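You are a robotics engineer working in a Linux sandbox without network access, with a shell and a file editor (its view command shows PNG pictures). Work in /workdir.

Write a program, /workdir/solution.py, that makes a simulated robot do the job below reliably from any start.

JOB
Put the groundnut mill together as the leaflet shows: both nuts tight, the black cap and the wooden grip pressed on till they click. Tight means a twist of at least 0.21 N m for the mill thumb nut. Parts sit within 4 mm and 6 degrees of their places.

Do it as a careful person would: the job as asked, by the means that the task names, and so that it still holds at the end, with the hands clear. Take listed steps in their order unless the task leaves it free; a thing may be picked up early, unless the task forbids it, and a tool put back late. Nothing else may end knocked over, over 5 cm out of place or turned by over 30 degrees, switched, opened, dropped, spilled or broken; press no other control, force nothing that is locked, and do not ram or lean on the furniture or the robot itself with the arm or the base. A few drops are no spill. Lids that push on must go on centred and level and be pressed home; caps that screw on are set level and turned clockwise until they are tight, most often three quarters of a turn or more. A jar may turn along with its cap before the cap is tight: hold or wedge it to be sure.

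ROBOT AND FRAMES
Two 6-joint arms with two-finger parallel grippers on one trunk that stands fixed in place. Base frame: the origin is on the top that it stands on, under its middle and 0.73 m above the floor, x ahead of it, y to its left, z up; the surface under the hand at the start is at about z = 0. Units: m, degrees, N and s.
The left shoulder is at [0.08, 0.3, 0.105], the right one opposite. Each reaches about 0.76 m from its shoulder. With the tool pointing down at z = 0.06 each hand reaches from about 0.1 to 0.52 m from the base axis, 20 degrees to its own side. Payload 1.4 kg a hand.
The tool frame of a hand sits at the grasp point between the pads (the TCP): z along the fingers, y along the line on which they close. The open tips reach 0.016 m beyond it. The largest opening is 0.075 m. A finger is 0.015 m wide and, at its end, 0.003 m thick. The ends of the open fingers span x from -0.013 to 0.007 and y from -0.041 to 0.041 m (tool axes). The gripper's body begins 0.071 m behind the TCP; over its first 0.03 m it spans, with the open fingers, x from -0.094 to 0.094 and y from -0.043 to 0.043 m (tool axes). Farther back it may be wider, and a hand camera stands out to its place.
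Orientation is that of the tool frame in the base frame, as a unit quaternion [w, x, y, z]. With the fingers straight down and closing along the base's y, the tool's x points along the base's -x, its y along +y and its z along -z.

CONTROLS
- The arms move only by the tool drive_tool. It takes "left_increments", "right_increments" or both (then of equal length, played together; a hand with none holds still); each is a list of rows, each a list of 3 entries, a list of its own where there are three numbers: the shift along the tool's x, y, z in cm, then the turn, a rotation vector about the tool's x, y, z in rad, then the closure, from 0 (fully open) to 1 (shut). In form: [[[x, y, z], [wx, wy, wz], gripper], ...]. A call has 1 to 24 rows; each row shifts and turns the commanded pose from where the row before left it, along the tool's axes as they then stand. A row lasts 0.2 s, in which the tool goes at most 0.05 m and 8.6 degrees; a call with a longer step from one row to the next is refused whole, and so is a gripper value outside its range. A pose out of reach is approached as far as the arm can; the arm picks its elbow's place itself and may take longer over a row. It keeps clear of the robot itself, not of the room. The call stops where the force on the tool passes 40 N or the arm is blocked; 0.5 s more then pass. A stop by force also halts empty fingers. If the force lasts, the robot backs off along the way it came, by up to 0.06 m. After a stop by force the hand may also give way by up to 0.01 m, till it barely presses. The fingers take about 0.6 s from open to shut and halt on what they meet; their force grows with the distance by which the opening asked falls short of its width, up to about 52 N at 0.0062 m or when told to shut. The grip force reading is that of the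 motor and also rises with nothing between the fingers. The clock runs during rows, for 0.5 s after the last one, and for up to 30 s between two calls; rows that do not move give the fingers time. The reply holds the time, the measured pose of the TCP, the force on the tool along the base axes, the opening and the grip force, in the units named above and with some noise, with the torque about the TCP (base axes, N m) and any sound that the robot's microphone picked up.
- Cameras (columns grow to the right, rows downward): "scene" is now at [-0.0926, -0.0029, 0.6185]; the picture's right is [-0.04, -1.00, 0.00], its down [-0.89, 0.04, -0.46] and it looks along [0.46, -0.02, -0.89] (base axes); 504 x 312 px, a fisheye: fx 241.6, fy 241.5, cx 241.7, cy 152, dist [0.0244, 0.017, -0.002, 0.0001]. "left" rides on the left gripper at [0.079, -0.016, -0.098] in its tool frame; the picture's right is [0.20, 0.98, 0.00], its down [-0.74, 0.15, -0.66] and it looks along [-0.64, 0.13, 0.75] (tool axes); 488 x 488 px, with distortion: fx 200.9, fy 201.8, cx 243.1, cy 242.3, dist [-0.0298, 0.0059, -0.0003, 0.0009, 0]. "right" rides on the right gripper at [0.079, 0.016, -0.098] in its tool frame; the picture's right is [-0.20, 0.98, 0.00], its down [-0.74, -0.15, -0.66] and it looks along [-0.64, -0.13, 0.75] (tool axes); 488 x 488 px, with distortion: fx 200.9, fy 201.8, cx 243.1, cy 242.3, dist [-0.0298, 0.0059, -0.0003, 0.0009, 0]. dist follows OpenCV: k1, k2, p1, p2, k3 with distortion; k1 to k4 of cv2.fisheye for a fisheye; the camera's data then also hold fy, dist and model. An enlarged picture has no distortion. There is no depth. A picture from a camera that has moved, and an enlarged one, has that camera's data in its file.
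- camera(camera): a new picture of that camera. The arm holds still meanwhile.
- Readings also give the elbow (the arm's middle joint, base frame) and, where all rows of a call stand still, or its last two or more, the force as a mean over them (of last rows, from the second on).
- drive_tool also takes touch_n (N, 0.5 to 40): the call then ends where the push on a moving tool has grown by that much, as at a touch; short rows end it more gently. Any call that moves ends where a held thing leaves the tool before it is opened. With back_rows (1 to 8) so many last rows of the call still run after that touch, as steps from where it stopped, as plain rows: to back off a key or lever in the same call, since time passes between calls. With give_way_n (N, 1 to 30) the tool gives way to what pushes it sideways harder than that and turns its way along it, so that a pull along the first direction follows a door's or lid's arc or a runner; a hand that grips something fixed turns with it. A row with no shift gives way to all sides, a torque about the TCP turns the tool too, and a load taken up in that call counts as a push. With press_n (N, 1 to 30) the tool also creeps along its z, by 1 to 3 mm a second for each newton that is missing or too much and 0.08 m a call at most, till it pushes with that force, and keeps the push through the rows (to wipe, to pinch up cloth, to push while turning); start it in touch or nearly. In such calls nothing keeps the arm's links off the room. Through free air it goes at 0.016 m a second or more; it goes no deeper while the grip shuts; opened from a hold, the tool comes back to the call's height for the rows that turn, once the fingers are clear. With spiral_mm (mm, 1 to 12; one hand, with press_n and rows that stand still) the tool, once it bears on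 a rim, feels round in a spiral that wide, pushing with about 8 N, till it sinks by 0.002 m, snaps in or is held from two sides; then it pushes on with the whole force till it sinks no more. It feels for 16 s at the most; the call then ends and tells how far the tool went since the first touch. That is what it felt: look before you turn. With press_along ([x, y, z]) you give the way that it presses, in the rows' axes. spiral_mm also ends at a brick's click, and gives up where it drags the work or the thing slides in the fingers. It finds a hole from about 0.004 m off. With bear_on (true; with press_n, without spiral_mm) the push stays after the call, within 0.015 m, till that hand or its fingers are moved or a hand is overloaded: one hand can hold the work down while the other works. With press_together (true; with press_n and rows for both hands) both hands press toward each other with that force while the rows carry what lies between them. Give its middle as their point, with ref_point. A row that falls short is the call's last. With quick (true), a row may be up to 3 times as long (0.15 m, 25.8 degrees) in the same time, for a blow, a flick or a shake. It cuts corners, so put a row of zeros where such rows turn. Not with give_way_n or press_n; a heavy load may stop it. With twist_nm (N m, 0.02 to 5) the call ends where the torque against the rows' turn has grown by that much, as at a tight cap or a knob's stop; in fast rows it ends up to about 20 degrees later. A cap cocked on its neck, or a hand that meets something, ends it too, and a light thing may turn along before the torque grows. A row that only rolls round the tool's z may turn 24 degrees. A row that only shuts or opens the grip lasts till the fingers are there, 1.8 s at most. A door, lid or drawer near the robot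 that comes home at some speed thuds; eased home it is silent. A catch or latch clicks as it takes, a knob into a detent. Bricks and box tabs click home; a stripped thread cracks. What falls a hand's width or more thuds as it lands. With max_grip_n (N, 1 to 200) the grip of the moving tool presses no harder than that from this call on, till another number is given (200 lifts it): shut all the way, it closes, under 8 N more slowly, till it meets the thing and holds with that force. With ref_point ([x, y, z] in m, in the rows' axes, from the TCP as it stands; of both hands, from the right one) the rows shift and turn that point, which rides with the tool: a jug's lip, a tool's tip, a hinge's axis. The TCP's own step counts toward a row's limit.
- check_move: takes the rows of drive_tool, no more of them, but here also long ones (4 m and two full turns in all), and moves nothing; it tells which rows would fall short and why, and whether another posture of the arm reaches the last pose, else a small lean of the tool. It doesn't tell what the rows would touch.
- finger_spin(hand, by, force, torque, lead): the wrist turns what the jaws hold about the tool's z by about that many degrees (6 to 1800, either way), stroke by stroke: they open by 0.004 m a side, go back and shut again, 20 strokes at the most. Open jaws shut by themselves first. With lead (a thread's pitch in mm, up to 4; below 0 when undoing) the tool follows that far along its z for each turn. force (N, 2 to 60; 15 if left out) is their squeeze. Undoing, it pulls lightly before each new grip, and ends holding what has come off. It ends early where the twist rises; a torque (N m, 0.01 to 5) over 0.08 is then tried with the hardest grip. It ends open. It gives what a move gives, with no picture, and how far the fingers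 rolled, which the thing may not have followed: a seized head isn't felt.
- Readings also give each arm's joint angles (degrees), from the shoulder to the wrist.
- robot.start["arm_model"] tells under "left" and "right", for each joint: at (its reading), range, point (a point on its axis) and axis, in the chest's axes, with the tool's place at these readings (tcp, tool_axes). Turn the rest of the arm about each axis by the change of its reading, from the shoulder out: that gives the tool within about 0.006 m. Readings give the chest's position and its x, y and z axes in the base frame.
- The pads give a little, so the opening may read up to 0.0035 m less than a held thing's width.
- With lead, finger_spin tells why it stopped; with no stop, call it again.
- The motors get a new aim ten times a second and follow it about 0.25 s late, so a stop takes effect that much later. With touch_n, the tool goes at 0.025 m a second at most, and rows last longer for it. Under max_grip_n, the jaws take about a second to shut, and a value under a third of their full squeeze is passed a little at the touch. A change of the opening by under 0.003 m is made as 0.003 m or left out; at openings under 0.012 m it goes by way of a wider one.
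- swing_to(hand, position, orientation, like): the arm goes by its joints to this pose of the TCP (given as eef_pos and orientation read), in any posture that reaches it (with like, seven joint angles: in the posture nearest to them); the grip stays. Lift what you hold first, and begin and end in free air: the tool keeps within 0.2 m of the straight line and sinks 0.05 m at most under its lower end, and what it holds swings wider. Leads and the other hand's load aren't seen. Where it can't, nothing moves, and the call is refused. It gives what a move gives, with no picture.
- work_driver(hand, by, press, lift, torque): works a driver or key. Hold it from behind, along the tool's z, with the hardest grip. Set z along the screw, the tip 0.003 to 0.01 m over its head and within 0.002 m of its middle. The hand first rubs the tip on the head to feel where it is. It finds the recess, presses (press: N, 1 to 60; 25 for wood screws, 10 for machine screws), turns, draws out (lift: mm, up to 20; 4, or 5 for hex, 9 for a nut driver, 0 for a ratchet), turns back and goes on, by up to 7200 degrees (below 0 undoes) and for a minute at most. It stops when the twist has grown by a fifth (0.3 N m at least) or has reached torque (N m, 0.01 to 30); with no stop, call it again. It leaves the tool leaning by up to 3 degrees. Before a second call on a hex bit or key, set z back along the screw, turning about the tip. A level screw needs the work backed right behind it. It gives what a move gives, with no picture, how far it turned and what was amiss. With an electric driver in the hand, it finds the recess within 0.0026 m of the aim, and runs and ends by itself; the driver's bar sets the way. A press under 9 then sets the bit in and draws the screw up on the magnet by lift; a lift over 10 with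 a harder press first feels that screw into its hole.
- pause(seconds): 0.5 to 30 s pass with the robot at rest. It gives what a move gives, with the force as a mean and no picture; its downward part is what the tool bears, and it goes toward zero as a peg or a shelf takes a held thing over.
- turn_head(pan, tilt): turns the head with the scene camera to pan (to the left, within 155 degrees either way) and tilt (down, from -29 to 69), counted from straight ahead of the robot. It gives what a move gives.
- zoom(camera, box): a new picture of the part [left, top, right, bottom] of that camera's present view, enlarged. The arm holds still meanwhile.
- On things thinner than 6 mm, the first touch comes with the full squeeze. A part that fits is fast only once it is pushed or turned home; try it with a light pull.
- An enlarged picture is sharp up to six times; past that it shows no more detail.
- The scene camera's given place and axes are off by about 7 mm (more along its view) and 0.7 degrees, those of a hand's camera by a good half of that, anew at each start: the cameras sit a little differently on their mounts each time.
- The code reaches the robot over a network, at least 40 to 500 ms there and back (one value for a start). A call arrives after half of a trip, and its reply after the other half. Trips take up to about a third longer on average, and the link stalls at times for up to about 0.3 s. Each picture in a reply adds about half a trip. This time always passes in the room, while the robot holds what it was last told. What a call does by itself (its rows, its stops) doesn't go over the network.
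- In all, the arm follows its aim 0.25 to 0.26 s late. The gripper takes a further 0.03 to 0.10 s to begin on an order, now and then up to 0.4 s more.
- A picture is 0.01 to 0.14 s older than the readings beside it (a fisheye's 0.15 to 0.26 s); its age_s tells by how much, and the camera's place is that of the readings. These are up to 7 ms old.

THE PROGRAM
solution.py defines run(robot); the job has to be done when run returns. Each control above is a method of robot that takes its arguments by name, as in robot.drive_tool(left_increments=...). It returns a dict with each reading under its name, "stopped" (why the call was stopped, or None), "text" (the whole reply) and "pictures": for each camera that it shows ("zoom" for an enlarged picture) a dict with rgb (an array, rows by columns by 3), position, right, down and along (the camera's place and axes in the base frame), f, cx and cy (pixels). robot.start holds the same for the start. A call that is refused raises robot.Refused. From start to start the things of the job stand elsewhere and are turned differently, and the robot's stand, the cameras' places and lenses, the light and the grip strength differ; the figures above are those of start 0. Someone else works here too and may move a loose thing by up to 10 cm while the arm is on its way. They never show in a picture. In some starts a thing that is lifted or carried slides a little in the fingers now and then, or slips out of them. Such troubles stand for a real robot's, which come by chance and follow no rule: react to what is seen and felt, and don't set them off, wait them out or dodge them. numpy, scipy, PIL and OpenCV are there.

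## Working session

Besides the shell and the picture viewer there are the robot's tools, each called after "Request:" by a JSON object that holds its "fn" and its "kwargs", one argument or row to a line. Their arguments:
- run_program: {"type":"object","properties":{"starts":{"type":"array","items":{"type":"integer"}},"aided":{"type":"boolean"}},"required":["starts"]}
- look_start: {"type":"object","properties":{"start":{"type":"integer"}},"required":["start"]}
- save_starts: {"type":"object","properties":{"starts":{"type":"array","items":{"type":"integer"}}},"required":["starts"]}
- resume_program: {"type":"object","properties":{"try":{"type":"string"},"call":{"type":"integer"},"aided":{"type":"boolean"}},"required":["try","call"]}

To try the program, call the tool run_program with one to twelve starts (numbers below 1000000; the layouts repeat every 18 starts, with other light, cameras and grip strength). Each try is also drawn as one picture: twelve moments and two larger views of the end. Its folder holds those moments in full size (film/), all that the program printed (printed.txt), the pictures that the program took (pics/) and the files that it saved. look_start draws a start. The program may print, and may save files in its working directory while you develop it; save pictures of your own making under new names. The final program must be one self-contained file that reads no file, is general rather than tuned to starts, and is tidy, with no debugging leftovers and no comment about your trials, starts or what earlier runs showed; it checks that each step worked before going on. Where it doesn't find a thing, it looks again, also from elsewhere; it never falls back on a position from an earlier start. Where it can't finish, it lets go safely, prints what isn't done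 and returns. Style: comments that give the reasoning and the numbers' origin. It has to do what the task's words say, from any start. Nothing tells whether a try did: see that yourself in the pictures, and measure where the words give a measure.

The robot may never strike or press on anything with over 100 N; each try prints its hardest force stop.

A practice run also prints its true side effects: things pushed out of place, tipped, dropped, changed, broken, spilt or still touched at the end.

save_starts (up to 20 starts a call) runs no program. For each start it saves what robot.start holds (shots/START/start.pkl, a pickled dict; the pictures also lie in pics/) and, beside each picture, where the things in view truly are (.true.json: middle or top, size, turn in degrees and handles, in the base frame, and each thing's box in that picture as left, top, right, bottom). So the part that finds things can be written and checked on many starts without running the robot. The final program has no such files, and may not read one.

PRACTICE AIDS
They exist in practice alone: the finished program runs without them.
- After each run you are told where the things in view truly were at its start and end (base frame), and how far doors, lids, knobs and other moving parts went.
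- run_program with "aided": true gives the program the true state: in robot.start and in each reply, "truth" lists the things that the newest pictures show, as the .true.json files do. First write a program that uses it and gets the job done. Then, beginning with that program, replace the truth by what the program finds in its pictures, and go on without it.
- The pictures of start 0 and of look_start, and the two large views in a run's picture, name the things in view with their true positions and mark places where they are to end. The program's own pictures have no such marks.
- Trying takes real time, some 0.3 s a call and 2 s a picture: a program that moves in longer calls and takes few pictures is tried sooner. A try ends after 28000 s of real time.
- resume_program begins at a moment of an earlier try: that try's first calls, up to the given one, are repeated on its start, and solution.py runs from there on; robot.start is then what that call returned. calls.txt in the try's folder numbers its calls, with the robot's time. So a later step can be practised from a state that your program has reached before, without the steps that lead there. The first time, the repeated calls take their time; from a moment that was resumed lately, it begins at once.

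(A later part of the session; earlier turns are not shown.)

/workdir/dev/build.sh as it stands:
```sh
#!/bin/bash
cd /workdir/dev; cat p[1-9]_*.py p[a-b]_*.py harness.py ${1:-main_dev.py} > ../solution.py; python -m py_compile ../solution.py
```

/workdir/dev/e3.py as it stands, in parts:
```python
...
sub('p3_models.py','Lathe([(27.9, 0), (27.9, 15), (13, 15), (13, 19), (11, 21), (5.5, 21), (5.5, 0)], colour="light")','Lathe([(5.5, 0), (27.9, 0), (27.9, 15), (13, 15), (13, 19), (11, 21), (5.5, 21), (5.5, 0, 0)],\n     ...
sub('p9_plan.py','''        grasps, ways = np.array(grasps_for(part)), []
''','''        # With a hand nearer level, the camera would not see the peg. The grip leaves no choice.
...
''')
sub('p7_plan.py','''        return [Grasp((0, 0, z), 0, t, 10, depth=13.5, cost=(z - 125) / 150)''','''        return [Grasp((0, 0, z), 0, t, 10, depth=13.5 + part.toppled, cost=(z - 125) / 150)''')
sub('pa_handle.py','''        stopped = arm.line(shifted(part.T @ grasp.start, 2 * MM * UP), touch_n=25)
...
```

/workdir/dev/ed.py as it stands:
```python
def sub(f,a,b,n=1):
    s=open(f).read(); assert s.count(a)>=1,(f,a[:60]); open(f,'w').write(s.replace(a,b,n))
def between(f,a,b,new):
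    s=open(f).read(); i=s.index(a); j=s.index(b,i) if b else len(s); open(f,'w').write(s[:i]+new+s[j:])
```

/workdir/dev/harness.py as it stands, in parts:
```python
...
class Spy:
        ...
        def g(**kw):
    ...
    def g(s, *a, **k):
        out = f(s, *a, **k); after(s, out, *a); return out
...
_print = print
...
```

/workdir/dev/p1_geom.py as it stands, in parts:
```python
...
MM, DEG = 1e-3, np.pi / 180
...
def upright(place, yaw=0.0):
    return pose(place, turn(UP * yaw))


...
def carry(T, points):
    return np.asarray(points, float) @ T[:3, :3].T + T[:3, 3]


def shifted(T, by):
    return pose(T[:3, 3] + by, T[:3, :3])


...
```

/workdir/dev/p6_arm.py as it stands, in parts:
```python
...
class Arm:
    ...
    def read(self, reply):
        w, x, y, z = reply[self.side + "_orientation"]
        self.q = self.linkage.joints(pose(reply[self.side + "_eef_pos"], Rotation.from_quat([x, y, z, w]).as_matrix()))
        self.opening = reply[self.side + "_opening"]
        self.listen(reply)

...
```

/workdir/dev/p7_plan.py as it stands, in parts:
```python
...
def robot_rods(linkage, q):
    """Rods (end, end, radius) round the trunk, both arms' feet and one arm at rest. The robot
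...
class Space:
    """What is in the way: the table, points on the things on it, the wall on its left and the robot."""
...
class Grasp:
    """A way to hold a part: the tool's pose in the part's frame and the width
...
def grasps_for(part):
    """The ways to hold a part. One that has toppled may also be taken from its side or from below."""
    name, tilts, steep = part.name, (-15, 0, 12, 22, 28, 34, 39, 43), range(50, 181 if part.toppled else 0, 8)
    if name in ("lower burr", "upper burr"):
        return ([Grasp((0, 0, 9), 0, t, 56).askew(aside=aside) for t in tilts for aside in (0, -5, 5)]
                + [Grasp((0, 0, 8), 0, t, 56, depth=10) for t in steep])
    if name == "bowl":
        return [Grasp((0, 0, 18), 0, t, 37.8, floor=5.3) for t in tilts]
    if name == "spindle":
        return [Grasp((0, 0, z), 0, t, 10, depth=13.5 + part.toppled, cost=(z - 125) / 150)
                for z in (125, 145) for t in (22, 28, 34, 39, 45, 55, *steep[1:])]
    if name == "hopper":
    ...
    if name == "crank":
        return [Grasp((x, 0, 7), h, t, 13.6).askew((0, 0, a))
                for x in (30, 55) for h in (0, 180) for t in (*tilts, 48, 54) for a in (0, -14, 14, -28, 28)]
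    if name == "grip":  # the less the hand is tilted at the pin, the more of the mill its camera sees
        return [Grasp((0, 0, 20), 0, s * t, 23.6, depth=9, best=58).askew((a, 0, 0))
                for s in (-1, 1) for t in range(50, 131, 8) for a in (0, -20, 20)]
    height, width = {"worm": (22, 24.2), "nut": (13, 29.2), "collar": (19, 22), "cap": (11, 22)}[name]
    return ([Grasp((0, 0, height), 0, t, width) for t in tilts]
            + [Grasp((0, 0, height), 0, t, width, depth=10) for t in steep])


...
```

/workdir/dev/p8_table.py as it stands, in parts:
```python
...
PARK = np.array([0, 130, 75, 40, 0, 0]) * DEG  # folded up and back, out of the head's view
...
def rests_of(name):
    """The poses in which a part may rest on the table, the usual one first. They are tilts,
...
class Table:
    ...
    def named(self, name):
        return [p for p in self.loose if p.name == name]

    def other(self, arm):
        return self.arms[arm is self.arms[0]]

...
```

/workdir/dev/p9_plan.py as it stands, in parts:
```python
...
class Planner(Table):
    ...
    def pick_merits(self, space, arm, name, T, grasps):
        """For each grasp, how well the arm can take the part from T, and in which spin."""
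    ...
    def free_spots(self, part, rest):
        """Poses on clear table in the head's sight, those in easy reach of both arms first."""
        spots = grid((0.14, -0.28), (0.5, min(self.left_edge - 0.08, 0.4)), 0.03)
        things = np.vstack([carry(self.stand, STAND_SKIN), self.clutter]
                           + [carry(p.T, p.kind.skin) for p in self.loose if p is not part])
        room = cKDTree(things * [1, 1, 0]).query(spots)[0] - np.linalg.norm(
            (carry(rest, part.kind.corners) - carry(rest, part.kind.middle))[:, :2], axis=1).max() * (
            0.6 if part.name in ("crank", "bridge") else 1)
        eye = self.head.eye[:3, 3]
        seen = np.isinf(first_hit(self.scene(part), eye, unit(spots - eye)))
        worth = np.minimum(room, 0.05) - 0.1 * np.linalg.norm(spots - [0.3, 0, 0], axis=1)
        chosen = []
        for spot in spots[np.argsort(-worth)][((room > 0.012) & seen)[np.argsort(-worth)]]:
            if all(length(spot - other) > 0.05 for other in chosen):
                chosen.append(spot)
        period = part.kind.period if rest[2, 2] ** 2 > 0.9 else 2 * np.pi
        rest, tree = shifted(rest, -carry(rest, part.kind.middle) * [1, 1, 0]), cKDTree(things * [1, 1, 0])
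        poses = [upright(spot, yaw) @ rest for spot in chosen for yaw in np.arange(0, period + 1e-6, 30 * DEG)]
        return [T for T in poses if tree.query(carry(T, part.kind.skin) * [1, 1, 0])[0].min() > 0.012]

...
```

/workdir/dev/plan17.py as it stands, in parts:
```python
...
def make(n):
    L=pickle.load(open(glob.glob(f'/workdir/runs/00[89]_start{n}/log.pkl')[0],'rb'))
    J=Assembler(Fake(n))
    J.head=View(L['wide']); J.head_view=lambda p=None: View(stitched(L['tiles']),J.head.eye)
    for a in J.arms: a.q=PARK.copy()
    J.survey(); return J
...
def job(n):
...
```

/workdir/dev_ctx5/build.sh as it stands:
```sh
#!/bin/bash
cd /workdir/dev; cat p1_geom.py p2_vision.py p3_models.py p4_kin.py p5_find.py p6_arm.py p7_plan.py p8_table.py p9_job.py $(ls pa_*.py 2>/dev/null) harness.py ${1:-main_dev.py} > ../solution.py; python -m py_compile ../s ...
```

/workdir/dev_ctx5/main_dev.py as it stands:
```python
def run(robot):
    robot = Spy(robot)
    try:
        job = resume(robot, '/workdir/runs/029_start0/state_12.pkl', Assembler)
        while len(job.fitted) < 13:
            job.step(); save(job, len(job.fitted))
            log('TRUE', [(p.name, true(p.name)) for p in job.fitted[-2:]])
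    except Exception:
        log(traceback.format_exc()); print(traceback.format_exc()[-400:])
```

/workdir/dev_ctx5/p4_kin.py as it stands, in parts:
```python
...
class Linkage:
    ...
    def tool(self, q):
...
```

```bash
cd /workdir/dev; cat pb_job.py pz_run.py main_dev.py
```

```text
# ----------------------------------------------------------------------------
# The job: the leaflet's steps, with the nuts, the crank, the cap and the grip.
# ----------------------------------------------------------------------------
PITCH = 1.25 * MM  # of the M8 studs
SWIVEL = 7 * DEG  # a row's turn
ON_PIN = pose((PIN * MM, 0, 15.3 * MM))  # where the grip rests on the crank until it is pressed


class Assembler(Fitter):
    def begin(self):
        """Folds the arms away, sets the hands' cameras right and surveys the table."""
        for arm in self.arms:
            self.travel(arm, pose([0.33, arm.tool[1, 3], 0.3], hand_axes(0, 50 * DEG)))
            self.park(arm)
            arm.find_mount()
        self.robot.turn_head(pan=8, tilt=54)
        self.head = View(self.robot.camera(camera="scene")["pictures"]["scene"])
        self.survey()

    def persist(self, action, *details, tries=6):
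        """Tries an action until it works."""
        for attempt in range(tries):
            try:
                if attempt:
                    self.recover()
                return action(*details)
            except Exception as trouble:  # a refused call or a fit gone astray is met in the same way
                print("Mishap:", trouble)
                if attempt == tries - 1:
                    raise

    def recover(self):
        """Gets the hands free after a mishap. A part that has slipped out
        on its peg has slid down it; any other will have to be looked for."""
        if self.hold and self.hold.empty and self.hold.threaded:
            self.let_go(self.move)
        elif self.hold and self.hold.empty:
            self.hold.part.T = self.hold.pose
            self.forget(self.hold.part)
            self.hold = None
        self.back_off()
        if self.blind > 1:  # the stand may have been moved
            self.blind = 0
            self.survey()

    def withdraw(self):
        """Leaves the hands empty and clear of the mill."""
        self.recover()
        if self.hold:
            self.set_aside(self.move.source)
        for arm in self.arms:
            self.park(arm)

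    def do_step(self, step):
        seat = SEATS[step]
        self.persist(self.fetch_early)
        self.persist(self.bring, step, tries=10)
        self.persist(self.check_seated, step, tries=4)
        if seat.name == "spindle" and any(self.missing(later.name) for later in SEATS[step + 1:]):
            self.persist(self.survey)  # in its holder it may have hidden something
        if seat.name == "nut":
            self.persist(self.tighten, self.fitted[step], seat, tries=3)
        if seat.name == "collar":
            self.persist(self.see_hexagon, tries=3)
        if step >= CAP:
            self.persist(self.secure, step, tries=5)

    def fetch_early(self):
        if self.hold:
            self.resume_move()
        for part, self.move in iter(self.early_move, None):
            self.failures = 0
            self.take(part, self.move)
            self.resume_move()

    def bring(self, step):
        """Brings a part to its seat, by way of the table if no one grasp serves at both ends."""
        name = SEATS[step].name
        while len(self.fitted) == step:
            if self.hold:
                self.resume_move()
                continue
            if name == "grip":
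                self.turn_crank(4 * DEG)
            if not self.named(name):
                self.survey()
            if not self.named(name):
                self.look_around(name)
            part = self.named(name)[0]
            self.move, self.failures = self.choose_move(part, step), 0
            self.take(part, self.move)

    def resume_move(self):
        """Ends the move of the held part, planned anew from how it now sits in the fingers. If it cannot
        get to its seat so, or that keeps failing, it is set down to be taken anew; the spindle would topple."""
        hold, move, self.failures = self.hold, self.move, self.failures + 1
        if not move.seat:
            return self.set_aside(*[move.target, move.source][self.failures > 2:])
        (merit,), (move.target,), (move.twist,) = self.seat_merits(
            self.space(hold.arm), hold.arm, move.seat, [hold.grasp.as_held(hold.T)])
        if hold.part.name != "spindle" and (merit < -0.1 or self.failures > 2):
            return self.set_aside(move.source)
        try:
            self.start_on(move)
            self.send_home(move)
        except Trouble:
            self.mishaps.append((hold.arm, hold.tool_for(move.at(move.seat.top + 9 * MM, move.twist))))
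            raise

    def send_home(self, move):
        seat = move.seat
        if seat.name == "crank":
            self.engage(move)
        elif not self.lower(move.at(seat.release)):
            raise Trouble(f"the {seat.name} binds on its way down")
        if seat.name == "cap":
            self.press()
        self.let_go(move)

    def check_seated(self, step):
        part, seat = self.fitted[step], SEATS[step]
        rise = self.rise_of(self.arm_out(), part, part.fall + 0.006)
        if rise > (11 if seat.name == "nut" else 4) * MM:  # a nut rests 7.5 mm up, where its thread begins
            self.reseat(step, rise)
            raise Trouble(f"the {seat.name} had stuck {rise / MM:.0f} mm above its place")

    def arm_out(self):
        """The arm that is out; one is brought out if both are parked."""
        arm = min(self.arms, key=is_parked)
        if is_parked(arm) or arm.at_mill is None:
            self.bring_out(arm)
        return arm

    def reseat(self, step, rise=0.0):
        """Takes hold of a part that is on its peg but not home, and sends it home."""
        part, seat = self.fitted[step], SEATS[step]
        home, part.T = part.T, shifted(part.T, rise * UP)
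        move = self.best_pick(part, 0)
        move.seat = seat
        try:
            if move.merit < ENOUGH:
                raise Trouble(f"no hand gets at the {seat.name} on the mill")
            self.take_hold(part, move)
            self.hold.threaded = True
            self.observe()
            self.send_home(move)
        finally:
            if self.hold:
                self.let_go(move)
            part.T = home

    # ---- the nuts

    def widest_swivel(self, nut):
        """The arm and the tool poses, a row apart and clockwise, with which the nut
        can be turned farthest in one stroke. No arm can point straight down this high
        up, so the tilted hand swivels round the stud, where finger_spin would roll it."""
        best = None, []
        for arm in self.arms:
            space = self.space(arm, [nut])
            ahead = np.arctan2(*(nut.T[:2, 3] - arm.linkage.base[:2])[::-1])
            spun = np.array([upright(nut.T[:3, 3], ahead + a) for a in np.arange(17, -18, -1) * SWIVEL])
            for tilt in (30, 24, 18, 12):
                tools = spun @ Grasp((0, 0, 13), 0, tilt, 29.2, depth=7).tool
                able = space.merit(arm, lifted(tools, [0, 8 * MM, 35 * MM]), 0.044).min(1) > 0.15
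                runs = np.split(np.arange(len(tools)), np.flatnonzero(np.diff(able)) + 1)
                run = max((run for run in runs if able[run[0]]), key=len, default=[])[:19]
                if len(run) > len(best[1]):
                    best = arm, tools[run]
        if len(best[1]) < 8:
            raise Trouble("no arm has room to turn the nut")
        return best

    def tighten(self, nut, seat):
        """Screws a nut down, stroke by stroke, and then twists it tight."""
        arm, tools = self.widest_swivel(nut)
        self.bring_out(arm)
        rise, at, gap = self.rise_of(arm, nut, 8 * MM), len(tools) // 2, 0.044
        self.travel(arm, shifted(tools[at], (rise + 0.03) * UP), gap)
        for above in (0.012, 0.0):
            self.get_bearings(arm)
            arm.settle(shifted(tools[at], (rise + above) * UP))
        self.get_bearings(arm)
        sag, firm, turned = arm.sag, 0, 0.0
        while firm < 3:
            if turned > 2 * np.pi * 10:  # six turns take it down
                raise Trouble("the nut does not get tight")
            path = lifted(tools, [rise])[:, 0]
            arm.through(path[at::-1], gap=gap, sag=sag)
            arm.settle(path[0], within=1.5 * MM)
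            sag = arm.sag
            if firm:
                # The arm overruns a stop and then pulls the nut back, so the last twists are slow.
                path = [turned_about(path[0], -a * UP, nut.T[:3, 3]) for a in np.arange(0, 45, 2) * DEG]
            stopped = arm.through(path[1:], gap=0, twist_nm=0.45 if firm else 0.25)
            angle = -turn_of(arm.tool @ inverse(tools[0]))[2]
            at, turned = int(np.clip(round(angle / SWIVEL), 0, len(tools) - 1)), turned + max(angle, SWIVEL)
            rise = max(rise - PITCH * angle / (2 * np.pi), 0)
            # It is tight when two slow twists running are stopped, the second almost at once.
            firm = 0 if not stopped else firm + 1 if firm < 2 or angle < 12 * DEG else firm
        arm.set_gap(gap)
        arm.withdraw(0.04 * UP)
        if self.rise_of(arm, nut, 8 * MM) > 3 * MM:
            raise Trouble("the nut is hard to turn before it is down")

    # ---- the crank

    def see_hexagon(self):
        """Measures how the spindle's hexagon is turned."""
        arm, spindle = self.arm_out(), self.fitted[SPINDLE]
        view = arm.look(around(carry(spindle.T, [[0, 0, 0.175]]), 0.016))
        others = self.scene(spindle) + [arm.hand()]
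        fits = [fit([view], spindle.kind.solids[1:], upright(spindle.T[:3, 3], yaw), others,
                    (1.5 * MM, np.array([0.2, 0.2, 4]) * DEG), reach=1.5 * MM) for yaw in np.arange(0, 60, 5) * DEG]
        spindle.T = upright(spindle.T[:3, 3], yaw_of(max(fits, key=lambda f: f[1])[0]))

    def engage(self, move):
        """Lowers the crank over the hexagon, feeling for it to either side if it does not go at once."""
        hold, arm = self.hold, move.arm
        for twist in np.array([0, 8, -8, 16, -16, 24, -24]) * DEG:
            if twist:
                arm.line(hold.tool_for(move.at(TIP * MM - 7 * MM, twist)))
                self.observe()
            if self.lower(move.at(move.seat.release, twist), tries=1):
                move.target = upright(move.target[:3, 3], yaw_of(hold.pose))
                return
            arm.nudge(hold.point(), 6 * MM * UP)
        raise Trouble("the crank does not go over the hexagon")

    @property
    def astray(self):
        """How far the crank is turned from its place. Where its pin is tells that best."""
        pin = carry(inverse(self.stand) @ self.fitted[CRANK].T, [PIN * MM, 0, 0.035])
        return np.arctan2(-pin[1], -pin[0])

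    def see_handle(self, arm):
        """Measures how the crank, with its grip if that is on, is turned and droops. Returns its pose."""
        crank, grips = self.fitted[CRANK], self.fitted[GRIP:]
        handle = crank.kind.solids + [Placed(grip.kind.solids, ON_PIN) for grip in grips]
        self.get_bearings(arm)
        for turns in ((0, -6, 6), range(-180, 180, 8)):
            starts = [crank.T] + [self.stand @ upright((0, 0, 0), self.astray + a * DEG) @ DROOPING for a in turns]
            view = arm.look(around(np.vstack([carry(T, hull_of(handle[2:])) for T in starts]), 0.012))
            T, support = max((locate(view, handle, start, self.scene(crank, *grips) + [arm.hand()],
                                     (2 * MM, np.array([1, 1, 3]) * DEG), 6 * MM, np.zeros(3))
                              for start in starts), key=lambda f: f[1])
            if support > 0.38:
                crank.T = T
                for grip in grips:
                    grip.T = T @ ON_PIN
                return T
        raise Trouble("the crank does not show")

    def best_fork(self, height, width):
        """The arm and the tool poses that lead the crank's end farthest towards its place, with the
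        fingers at `height` on either side of it. They need not turn with it within 50 degrees."""
        crank, best = self.fitted[CRANK], (0, None, None)
        # It trails the fingers by its play, so they go that much farther.
        yaws = yaw_of(crank.T) - np.linspace(0, self.astray + np.sign(self.astray) * 1.2 / PIN,
                                             int(abs(self.astray) / (4 * DEG)) + 2)
        ends = [carry(turned_about(crank.T, (yaw - yaws[0]) * UP, crank.T[:3, 3]), [PIN * MM, 0, height * MM]) for yaw in yaws]
        for arm in self.arms:
            space = self.space(arm, [crank] + self.fitted[GRIP:])
            for heading, tilt in np.ndindex(24, 5):
                fork = Grasp((0, 0, 0), 15 * heading, 22 + 8 * tilt, width, floor=-12)
                tools, square = np.array([shifted(fork.tool, end) for end in ends]), np.abs(np.cos(yaws - 15 * heading * DEG))
                merits = np.where(square > 0.64, space.merit(arm, lifted(tools, [0, 0.03]), fork.gap).min(1), 0)
                count = np.argmin(np.r_[merits, 0] > ENOUGH)
                if count > 1:
                    worth = count + 0.4 * merits[:count].min() + 0.4 * square[count - 1] + 0.1 * (not is_parked(arm)) - fork.cost
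                    best = max(best, (worth, arm, tools[:count]), key=lambda b: b[0])
        if best[1] is None:
            raise Trouble("no hand gets at the crank's end")
        return best[1:]

    def turn_crank(self, within):
        """Turns the crank to its place. Its pin, or the grip's bulge, rides loosely between
        the fingers: squeezed, it would make the crank a lever that prises off the cap."""
        height, width = (57, 28.4) if self.fitted[GRIP:] else (32, 8)
        for stroke in range(6):
            arm = self.arm_out()
            self.vantage(arm, 0.02)
            self.see_handle(arm)
            if abs(self.astray) < within:
                return
            arm, tools = self.best_fork(height, width)
            self.bring_out(arm)
            self.travel(arm, shifted(tools[0], 0.035 * UP), (width + 22) * MM)
            for above in (0.018, 0.0):
                self.get_bearings(arm)
                arm.settle(shifted(tools[0], above * UP))
            self.get_bearings(arm)
            arm.settle(tools[0])
            arm.through(tools[1:], gap=(width + 2.5) * MM, touch_n=20)
            hub = self.fitted[CRANK].T[:3, 3]
            turned = swing(*((T[:3, 3] - hub) * [1, 1, 0] for T in (tools[0], arm.tool)))
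            for part in [self.fitted[CRANK]] + self.fitted[GRIP:]:
                part.T = turned_about(part.T, turned, hub)
            for _ in range(4):  # the last of the way it goes by eye
                arm_of_crank = self.see_handle(arm)[:3, 0] * PIN * MM
                if not 0.35 * within < abs(self.astray) < 8 * DEG:
                    break
                arm.nudge((0, 0, 0), self.astray * np.cross(arm_of_crank, UP), 2)
            arm.set_gap((width + 22) * MM)
            arm.withdraw(0.035 * UP)
        raise Trouble("the crank does not stay in its place")

    # ---- the cap and the grip

    @property
    def clicks(self):
        """How many of the two push fits are home: each snaps as it goes on and pops if it comes off."""
        return self.sounds.count("snap") - self.sounds.count("pop")

    def secure(self, step):
        """Sees to it that the cap has clicked, and in the last step that the grip has too."""
        if step == GRIP and self.clicks < 2:
            self.squeeze()
        if self.clicks < 1 + (step == GRIP) and (step == CAP or "pop" in self.sounds):
            self.reseat(CAP)
        if step == GRIP and self.clicks >= 2:
            self.turn_crank(2 * DEG)  # 3 mm at the grip
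        if self.clicks < 1 + (step == GRIP):
            raise Trouble(f"the {SEATS[step].name} does not click")

    def press(self):
        """Presses the held cap down until it snaps home, and takes the force off again.
        The arm stops itself at 40 N; a steeper rise carries it a little past that."""
        arm, point, relaxed, before = self.hold.arm, self.hold.point(), self.hold.arm.aim, self.clicks
        for pace in (1, 2, 3):
            for _ in range(15 // pace):
                if arm.nudge(point, -2 * MM * pace * UP, 2, force=3.5 * pace) or self.clicks > before:
                    break
            arm.send(np.linspace(arm.aim, relaxed, 5))
            if self.clicks > before:
                return
            self.observe()

    def best_clamp(self):
        """The arm, and the tool's pose on the crank, with one open finger under the crank's end and the
        other over the grip. Coming along the crank is best: a chance touch then does not turn it."""
        crank = self.fitted[CRANK]
        clamps = [Grasp((PIN, 0, 35.6), 180 + h, 90, 71, depth=10, slant=s, cost=abs(h) / 100)
                  for h in range(-80, 81, 10) for s in (-90, 90)]
        tools = np.array([[crank.T @ c.tool @ pose((0, 0, -back)) for back in (0.008, 0.03, 0.06)] for c in clamps])
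        merits = np.array([self.space(arm, [crank, self.fitted[GRIP]]).merit(arm, tools, WIDEST).min(1)
                           for arm in self.arms])
        if merits.max() < ENOUGH:
            raise Trouble("no hand gets round the crank and its grip")
        merits = np.where(merits >= ENOUGH, np.minimum(merits, 0.4) - [c.cost for c in clamps], -np.inf)
        arm, clamp = np.unravel_index(np.argmax(merits), merits.shape)
        return self.arms[arm], clamps[clamp].tool

    def squeeze(self):
        """Presses the grip home between the jaws. Pushing down on it instead would make
        the crank a lever that prises off the cap. The two just fit into the open jaws."""
        self.turn_crank(10 * DEG)
        arm, clamp = self.best_clamp()
        tips = np.array([3, 0, 16]) * MM
        self.bring_out(arm)
        self.travel(arm, self.fitted[CRANK].T @ clamp @ pose((0, 0, -0.06)), WIDEST)
        for back in (0.04, 0.028):
            arm.settle(self.see_handle(arm) @ clamp @ pose((0, 0, -back)), tips)
        for attempt in range(12):
            miss, forward = carry(self.see_handle(arm) @ clamp, tips) - carry(arm.tool, tips), arm.tool[:3, 2]
            ahead = miss @ forward
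            if length(miss) < 2.5 * MM:
                break
            # With under 2 mm to spare above and below, the jaws go on only while they are at the right height.
            going = min(ahead, 10 * MM) if abs(miss @ arm.tool[:3, 1]) < 1.2 * MM or ahead < 12 * MM else 0
            arm.nudge(tips, miss + (going - ahead) * forward, 2)
        else:
            raise Trouble("the jaws do not get round the crank and its grip")
        heard = len(self.sounds)
        for attempt in range(3):
            if "snap" not in self.sounds[heard:]:
                arm.set_gap(WIDEST)
                arm.set_gap(0)
        # While it is held, the crank is set straight along the bridge.
        end = [PIN * MM, 0, 0]
        arm.nudge(tips, (carry(self.stand @ DROOPING, end) - carry(self.see_handle(arm), end)) * [1, 1, 0], 2)
        arm.set_gap(WIDEST)
        arm.nudge(tips, -0.045 * arm.tool[:3, 2], 6)


def run(robot):
    job, done = Assembler(robot), 0
    try:
        job.persist(job.begin, tries=3)
        for step in range(len(SEATS)):
            job.do_step(step)
            done += 1
    except Exception as trouble:
        print(f"Giving up: {trouble}. Not done:", ", ".join(seat.name for seat in SEATS[done:]))
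    else:
        print("The mill is together.")
    try:
        job.persist(job.withdraw, tries=3)
    except Exception:
        print("The hands could not be taken clear.")
        if job.hold:
            job.hold.arm.set_gap(job.hold.grasp.gap)
def run(robot):
    robot = Spy(robot)
    try:
        job = Assembler(robot); job.begin()
        for step in range(len(job.fitted), 13):
            job.do_step(step); save(job, step + 1)
        for arm in job.arms: job.park(arm)
        print('DONE')
    except Exception:
        log(traceback.format_exc()); print('FAILED at', len(job.fitted))
```

```bash
cd /workdir/dev; cat > t70.py <<'EOF'
exec(open('/workdir/dev/plan17.py').read().split("def job(n)")[0])
J=make(0)
for name,r in [('spindle',1),('worm',1),('nut',1),('nut',3),('collar',1),('cap',1),('cap',2)]:
    part=J.named(name)[0]
    for xy in ((0.3,0.0),(0.42,-0.2)):
        out=[]
        for yaw in (0,45,90,135,180,225,270,315):
            T=upright([*xy,0],yaw*DEG)@shifted(rests_of(name)[r],-carry(rests_of(name)[r],part.kind.middle)*[1,1,0])
            part.T=T
            best=-9
            for arm in J.arms:
                sp=Space(np.array([[5,5,5.]]),2,robot_rods(J.other(arm).linkage,PARK))
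                G=grasps_for(part)
                m,_=J.pick_merits(sp,arm,name,T,G)
                best=max(best,m.max())
            out.append('%.2f'%best)
        _print(name,r,xy,out)
EOF
python t70.py 2>&1 | tail -20; grep -n "def hand_axes" -A8 p1_geom.py p4_kin.py p6_arm.py
```

```text
spindle 1 (0.3, 0.0) ['0.92', '0.99', '0.94', '0.88', '0.70', '0.88', '0.94', '0.99']
spindle 1 (0.42, -0.2) ['0.98', '0.96', '0.89', '0.83', '-0.20', '-0.24', '0.86', '0.91']
worm 1 (0.3, 0.0) ['0.92', '0.99', '0.94', '0.87', '0.09', '0.87', '0.94', '0.99']
worm 1 (0.42, -0.2) ['0.97', '0.95', '0.89', '0.83', '-0.21', '-0.26', '0.85', '0.91']
nut 1 (0.3, 0.0) ['0.92', '0.99', '0.94', '0.87', '0.10', '0.87', '0.94', '0.99']
nut 1 (0.42, -0.2) ['0.97', '0.95', '0.88', '0.83', '-0.22', '-0.27', '0.85', '0.99']
nut 3 (0.3, 0.0) ['-0.25', '-0.36', '-0.25', '-0.36', '-0.25', '-0.36', '-0.25', '-0.36']
nut 3 (0.42, -0.2) ['-0.24', '-0.31', '-0.24', '-0.31', '-0.24', '-0.31', '-0.24', '-0.31']
collar 1 (0.3, 0.0) ['0.92', '0.99', '0.94', '0.87', '0.07', '0.87', '0.94', '0.99']
collar 1 (0.42, -0.2) ['0.97', '0.95', '0.89', '0.82', '-0.22', '-0.27', '0.85', '0.91']
cap 1 (0.3, 0.0) ['0.92', '0.99', '0.94', '0.87', '0.02', '0.87', '0.94', '0.99']
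cap 1 (0.42, -0.2) ['0.98', '0.95', '0.89', '0.82', '-0.21', '-0.29', '0.85', '0.90']
cap 2 (0.3, 0.0) ['0.91', '0.90', '0.91', '0.90', '0.91', '0.90', '0.91', '0.90']
cap 2 (0.42, -0.2) ['0.93', '0.92', '0.93', '0.92', '0.93', '0.92', '0.93', '0.92']
p4_kin.py:20:def hand_axes(heading, tilt, roll=0.0):
p4_kin.py-21-    """Tool axes with the fingers `tilt` from straight down, towards `heading`."""
p4_kin.py-22-    return turn(UP * heading) @ spins(1, np.pi / 2 - tilt) @ spins(0, roll) @ LEVEL_HAND
p4_kin.py-23-
p4_kin.py-24-
p4_kin.py-25-class Linkage:
p4_kin.py-26-    """Closed-form kinematics for arrays of poses. The six joints are: azimuth,
p4_kin.py-27-    upper arm's elevation, elbow bend, wrist bend, wrist yaw and roll."""
p4_kin.py-28-
```

```bash
cd /workdir/dev; cat > e4.py <<'EOF'
from ed import *
sub('p7_plan.py','''    name, tilts, steep = part.name, (-15, 0, 12, 22, 28, 34, 39, 43), range(50, 181 if part.toppled else 0, 8)
''','''    name, tilts = part.name, (-15, 0, 12, 22, 28, 34, 39, 43)
    steep = [50, 58, 66, 78, 90, 102, 114, 126, 133, 140, 160, -70, -90, -110, -126, -133, -140, -160] * bool(part.toppled)
''')
sub('p7_plan.py','''Grasp((0, 0, height), 0, t, width, depth=10) for t in steep])''','''Grasp((0, 0, height), 0, t, width, depth=10 if abs(t) < 130 else 12) for t in steep])''')
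sub('p9_plan.py','''            0.6 if part.name in ("crank", "bridge") else 1)''','''            {"crank": 0.6, "bridge": 0.6, "spindle": 0.3}.get(part.name, 1))''')
EOF
python e4.py; grep -n "range\|limits" p4_kin.py | head; time python plan_top.py 0 3 7 10
```

```text
39:        room = (np.array(model["range"]) - np.array(model["at"])[:, None])[MOVING] * DEG
3 spin1:FAIL0@[ 55 -15](1s) worm1:2(5s) hopp1:1(1s) nut1:2(9s) nut2:2(1s) nut3:FAIL0@[ 35 -19](0s) coll1:2(5s) cap1:FAIL0@[ 44 -14](0s) cap2:FAIL0@[ 45 -19](16s) uppe2:2(10s)
0 spin1:FAIL0@[ 30 -20](2s) worm1:FAIL0@[ 43 -26](1s) hopp1:1(2s) nut1:FAIL0@[ 52 -28](1s) nut2:1(1s) nut3:FAIL0@[ 53 -25](0s) coll1:2(12s) cap1:3(14s) cap2:FAIL0@[ 24 -15](22s) uppe2:2(16s)
7 spin1:FAIL0@[ 49 -22](3s) worm1:1(1s) hopp1:1(2s) nut1:FAIL0@[ 54 -20](0s) nut2:2(5s) nut3:FAIL0@[ 50 -21](0s) coll1:2(6s) cap1:2(6s) cap2:FAIL0@[ 22 -24](19s) uppe2:3(24s)
10 spin1:FAIL0@[47 -1](1s) worm1:2(6s) hopp1:1(1s) nut1:FAIL0@[52  2](1s) nut2:1(1s) nut3:FAIL0@[54 13](0s) coll1:2(5s) cap1:1(1s) cap2:FAIL0@[23 -3](18s) uppe2:FAIL0@[23 23](20s)
real	2m25.083s
user	4m33.835s
sys	0m2.190s
```

```bash
cd /workdir/dev; cat > t71.py <<'EOF'
exec(open('/workdir/dev/plan17.py').read().split("def job(n)")[0])
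J=make(0)
_print(np.round(J.arms[0].linkage.__dict__.get('low',0)/DEG), {k:np.round(v/DEG) for k,v in J.arms[0].linkage.__dict__.items() if np.shape(v) in ((6,),(6,2))})
for name,r in [('spindle',1),('nut',1),('nut',3),('cap',2)]:
    part=J.named(name)[0]
    for xy in ((0.3,0.0),(0.42,-0.2),(0.53,-0.2)):
        out=[]
        for yaw in (0,45,90,135,180,225,270,315):
            T=upright([*xy,0],yaw*DEG)@shifted(rests_of(name)[r],-carry(rests_of(name)[r],part.kind.middle)*[1,1,0])
            part.T=T
            best=-9
            for arm in J.arms:
                sp=Space(np.array([[5,5,5.]]),2,robot_rods(J.other(arm).linkage,PARK))
                G=grasps_for(part)
                m,_=J.pick_merits(sp,arm,name,T,G)
                if m.max()>best: best=m.max(); g=G[m.argmax()]
            out.append('%.2f/%.0f'%(best,np.arctan2(g.tool[0,2],-g.tool[2,2])/DEG))
        _print(name,r,xy,out)
EOF
python t71.py 2>&1 | tail -20; sed -n 25,89p p4_kin.py
```

```text
[-173.  -28.  -12.  -74.  -88. -118.] {'sense': array([-57., -57.,  57.,  57.,  57., -57.]), 'zero': array([ -0.,  90., -14.,  14., -90.,  -0.]), 'low': array([-173.,  -28.,  -12.,  -74.,  -88., -118.]), 'high': array([148., 178., 161., 102.,  88., 118.])}
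spindle 1 (0.3, 0.0) ['0.92/98', '0.99/98', '0.94/98', '0.88/82', '0.70/66', '0.88/82', '0.94/98', '0.99/98']
spindle 1 (0.42, -0.2) ['0.98/98', '0.96/98', '0.89/90', '0.83/74', '-0.20/106', '-0.24/55', '0.86/74', '0.91/90']
spindle 1 (0.53, -0.2) ['0.98/114', '0.95/114', '0.59/122', '0.70/66', '-0.22/39', '-0.25/55', '0.26/58', '0.90/114']
nut 1 (0.3, 0.0) ['0.92/98', '0.99/98', '0.94/98', '0.87/82', '0.10/58', '0.87/82', '0.94/98', '0.99/98']
nut 1 (0.42, -0.2) ['0.97/98', '0.95/98', '0.88/90', '0.83/58', '-0.22/74', '-0.27/170', '0.85/58', '0.99/138']
nut 1 (0.53, -0.2) ['0.98/130', '0.95/138', '0.70/90', '0.28/58', '-0.21/43', '-0.26/98', '0.67/66', '0.90/114']
nut 3 (0.3, 0.0) ['-0.25/138', '-0.36/170', '-0.25/138', '-0.36/170', '-0.25/138', '-0.36/170', '-0.25/138', '-0.36/170']
nut 3 (0.42, -0.2) ['-0.24/170', '-0.31/154', '-0.24/170', '-0.31/154', '-0.24/170', '-0.31/154', '-0.24/170', '-0.31/154']
nut 3 (0.53, -0.2) ['-0.36/178', '-0.22/170', '-0.36/178', '-0.22/170', '-0.36/178', '-0.22/170', '-0.36/178', '-0.22/170']
cap 2 (0.3, 0.0) ['0.91/178', '0.90/178', '0.91/178', '0.90/178', '0.91/178', '0.90/178', '0.91/178', '0.90/178']
cap 2 (0.42, -0.2) ['0.93/178', '0.92/178', '0.93/178', '0.92/178', '0.93/178', '0.92/178', '0.93/178', '0.92/178']
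cap 2 (0.53, -0.2) ['0.74/162', '0.75/162', '0.74/162', '0.75/162', '0.74/162', '0.75/162', '0.74/162', '0.75/162']
class Linkage:
    """Closed-form kinematics for arrays of poses. The six joints are: azimuth,
    upper arm's elevation, elbow bend, wrist bend, wrist yaw and roll."""

    def __init__(self, model, chest):
        point, axis = np.array(model["point"]) + chest, unit(model["axis"])
        self.base, shoulder, elbow, wrist = point[0], point[1], point[3], point[4]
        ends = np.linalg.lstsq(np.c_[axis[5], -axis[6]], point[6] - point[5], rcond=None)[0]
        cross = point[6] + ends[1] * axis[6]  # where the yaw and roll axes meet
        tool = pose(np.array(model["tcp"]) + chest, np.array(model["tool_axes"]).T)
        self.shoulder = np.array([length((shoulder - self.base)[:2]), shoulder[2]])
        self.links = length(elbow - shoulder), length(wrist - elbow), length(cross - wrist)
        self.offset = -carry(inverse(tool), cross)
        now = self.joints(tool)
        room = (np.array(model["range"]) - np.array(model["at"])[:, None])[MOVING] * DEG
        # Each joint's sense follows from its axis; these are the axes of mine.
        side = np.array([-np.sin(now[0]), np.cos(now[0]), 0])
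        mine = [UP, -side, side, side, np.cross(unit(cross - wrist), side), tool[:3, 2]]
        self.sense = np.sign(np.sum(axis[MOVING] * mine, 1))
        self.zero = now - self.sense * np.array(model["at"])[MOVING] * DEG
        self.low, self.high = np.sort(now[:, None] + self.sense[:, None] * room, 1).T

    def from_readings(self, degrees):
        return self.zero + self.sense * np.array(degrees)[MOVING] * DEG

    def joints(self, T):
        """Joint angles for tool poses; NaN where the arm is too short."""
        R = T[..., :3, :3]
        w = T[..., :3, 3] - R @ self.offset - [*self.base[:2], 0]
        azimuth = np.arctan2(w[..., 1], w[..., 0])
        local = spins(2, -azimuth) @ R @ LEVEL_HAND.T
        yaw = np.arcsin(np.clip(local[..., 1, 0], -1, 1))
        pitch = np.arctan2(local[..., 2, 0], local[..., 0, 0])
        roll = np.arctan2(-local[..., 1, 2], local[..., 1, 1])
        upper, fore, short = self.links
        out = np.hypot(w[..., 0], w[..., 1]) - self.shoulder[0] - short * np.cos(pitch)
        up = w[..., 2] - self.shoulder[1] - short * np.sin(pitch)
        with np.errstate(invalid="ignore"):
            bend = np.arccos((out ** 2 + up ** 2 - upper ** 2 - fore ** 2) / (2 * upper * fore))
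        lift = np.arctan2(up, out) + np.arctan2(fore * np.sin(bend), upper + fore * np.cos(bend))
        return np.stack([azimuth, lift, bend, wrap(lift - bend - pitch), yaw, roll], -1)

    def skeleton(self, q):
        """Shoulder, elbow, wrist and wrist cross for joint angles."""
        slopes = np.cumsum(q[..., 1:4] * [1, -1, -1], -1)
        steps = np.stack([np.cos(slopes), np.sin(slopes)], -1) * np.array(self.links)[:, None]
        plane = self.shoulder + np.cumsum(np.concatenate([0 * steps[..., :1, :], steps], -2), -2)
        return np.stack([self.base[0] + plane[..., 0] * np.cos(q[..., :1]),
                         self.base[1] + plane[..., 0] * np.sin(q[..., :1]), plane[..., 1]], -1)

    def tool(self, q):
        q = np.asarray(q, float)
        T = np.zeros(q.shape[:-1] + (4, 4))
        T[..., :3, :3] = (spins(2, q[..., 0]) @ spins(1, q[..., 2] + q[..., 3] - q[..., 1])
                          @ spins(2, q[..., 4]) @ spins(0, q[..., 5]) @ LEVEL_HAND)
        T[..., :3, 3] = self.skeleton(q)[..., 3, :] + T[..., :3, :3] @ self.offset
        T[..., 3, 3] = 1
        return T

    def slack(self, q):
        """How far the joints are from their nearest stop (negative: out of reach).
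        A nearly straight elbow counts as a stop, as the arm is unsteady there; so does the
        fold of elbow and wrist at which check_move has the hand meet the upper arm."""
        room = np.minimum(np.minimum(q - self.low, self.high - q).min(-1), 160 * DEG - q[..., 2] - 0.42 * q[..., 3])
        return np.nan_to_num(np.minimum(room, q[..., 2] - 18 * DEG), nan=-1.0)
```

```bash
cd /workdir/dev; cat off.py; ./build.sh; python t71.py 2>&1 | tail -12; time python plan_top.py 0 3 7 10
```

```text
import pickle,sys,os
os.environ['OMP_NUM_THREADS']='1'
os.chdir('/tmp')
src=open('/workdir/solution.py').read()
exec(src[:src.index('def run(robot)')])
sys.path.insert(0,'/workdir/dev'); from mont import mont
def log(*a): pass
fit=_fit; locate=_locate
spindle 1 (0.3, 0.0) ['0.92/102', '0.99/102', '0.94/102', '0.99/-90', '0.91/-90', '0.99/-90', '0.94/102', '0.99/102']
spindle 1 (0.42, -0.2) ['0.98/102', '0.96/102', '0.89/90', '0.90/-90', '0.97/-90', '0.95/-90', '0.87/-90', '0.91/90']
spindle 1 (0.53, -0.2) ['0.98/114', '0.95/114', '0.55/126', '0.89/-70', '0.98/-70', '0.94/-70', '0.26/58', '0.90/114']
nut 1 (0.3, 0.0) ['0.91/102', '0.99/133', '0.94/102', '0.99/-70', '0.91/-70', '0.99/-70', '0.94/102', '0.99/133']
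nut 1 (0.42, -0.2) ['0.97/102', '0.95/102', '0.88/90', '0.89/-70', '0.97/-70', '0.95/-70', '0.87/-70', '0.99/133']
nut 1 (0.53, -0.2) ['0.98/133', '0.95/133', '0.70/90', '0.73/-70', '0.98/-70', '0.94/-70', '0.69/-70', '0.90/114']
nut 3 (0.3, 0.0) ['0.35/-160', '0.35/-160', '0.35/-160', '0.35/-160', '0.35/-160', '0.35/-160', '0.35/-160', '0.35/-160']
nut 3 (0.42, -0.2) ['0.35/-160', '0.35/-160', '0.35/-160', '0.35/-160', '0.35/-160', '0.35/-160', '0.35/-160', '0.35/-160']
nut 3 (0.53, -0.2) ['0.35/-160', '0.35/-160', '0.35/-160', '0.35/-160', '0.35/-160', '0.35/-160', '0.35/-160', '0.35/-160']
cap 2 (0.3, 0.0) ['1.00/-140', '0.99/-140', '1.00/-140', '0.99/-140', '1.00/-140', '0.99/-140', '1.00/-140', '0.99/-140']
cap 2 (0.42, -0.2) ['0.99/-140', '1.00/-140', '0.99/-140', '1.00/-140', '0.99/-140', '1.00/-140', '0.99/-140', '1.00/-140']
cap 2 (0.53, -0.2) ['1.00/-140', '1.00/-140', '1.00/-140', '1.00/-140', '1.00/-140', '1.00/-140', '1.00/-140', '1.00/-140']
3 spin1:FAIL0@[ 55 -15](1s) worm1:2(5s) hopp1:1(1s) nut1:2(8s) nut2:2(1s) nut3:FAIL0@[ 35 -19](13s) coll1:2(5s) cap1:2(5s) cap2:FAIL0@[ 45 -19](18s) uppe2:2(9s)
0 spin1:2(17s) worm1:FAIL0@[ 43 -26](0s) hopp1:1(2s) nut1:5(30s) nut2:1(1s) nut3:FAIL0@[ 53 -25](22s) coll1:3(15s) cap1:2(7s) cap2:FAIL0@[ 24 -15](26s) uppe2:3(29s)
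7 spin1:2(11s) worm1:1(1s) hopp1:1(2s) nut1:2(7s) nut2:2(6s) nut3:FAIL0@[ 50 -21](17s) coll1:2(6s) cap1:2(7s) cap2:FAIL0@[ 22 -24](21s) uppe2:3(29s)
10 spin1:FAIL0@[47 -1](1s) worm1:2(6s) hopp1:1(1s) nut1:FAIL0@[52  2](1s) nut2:1(1s) nut3:FAIL0@[54 13](15s) coll1:2(6s) cap1:1(1s) cap2:FAIL0@[23 -3](20s) uppe2:FAIL0@[23 23](21s)
real	4m6.905s
user	7m8.917s
sys	0m2.137s
```

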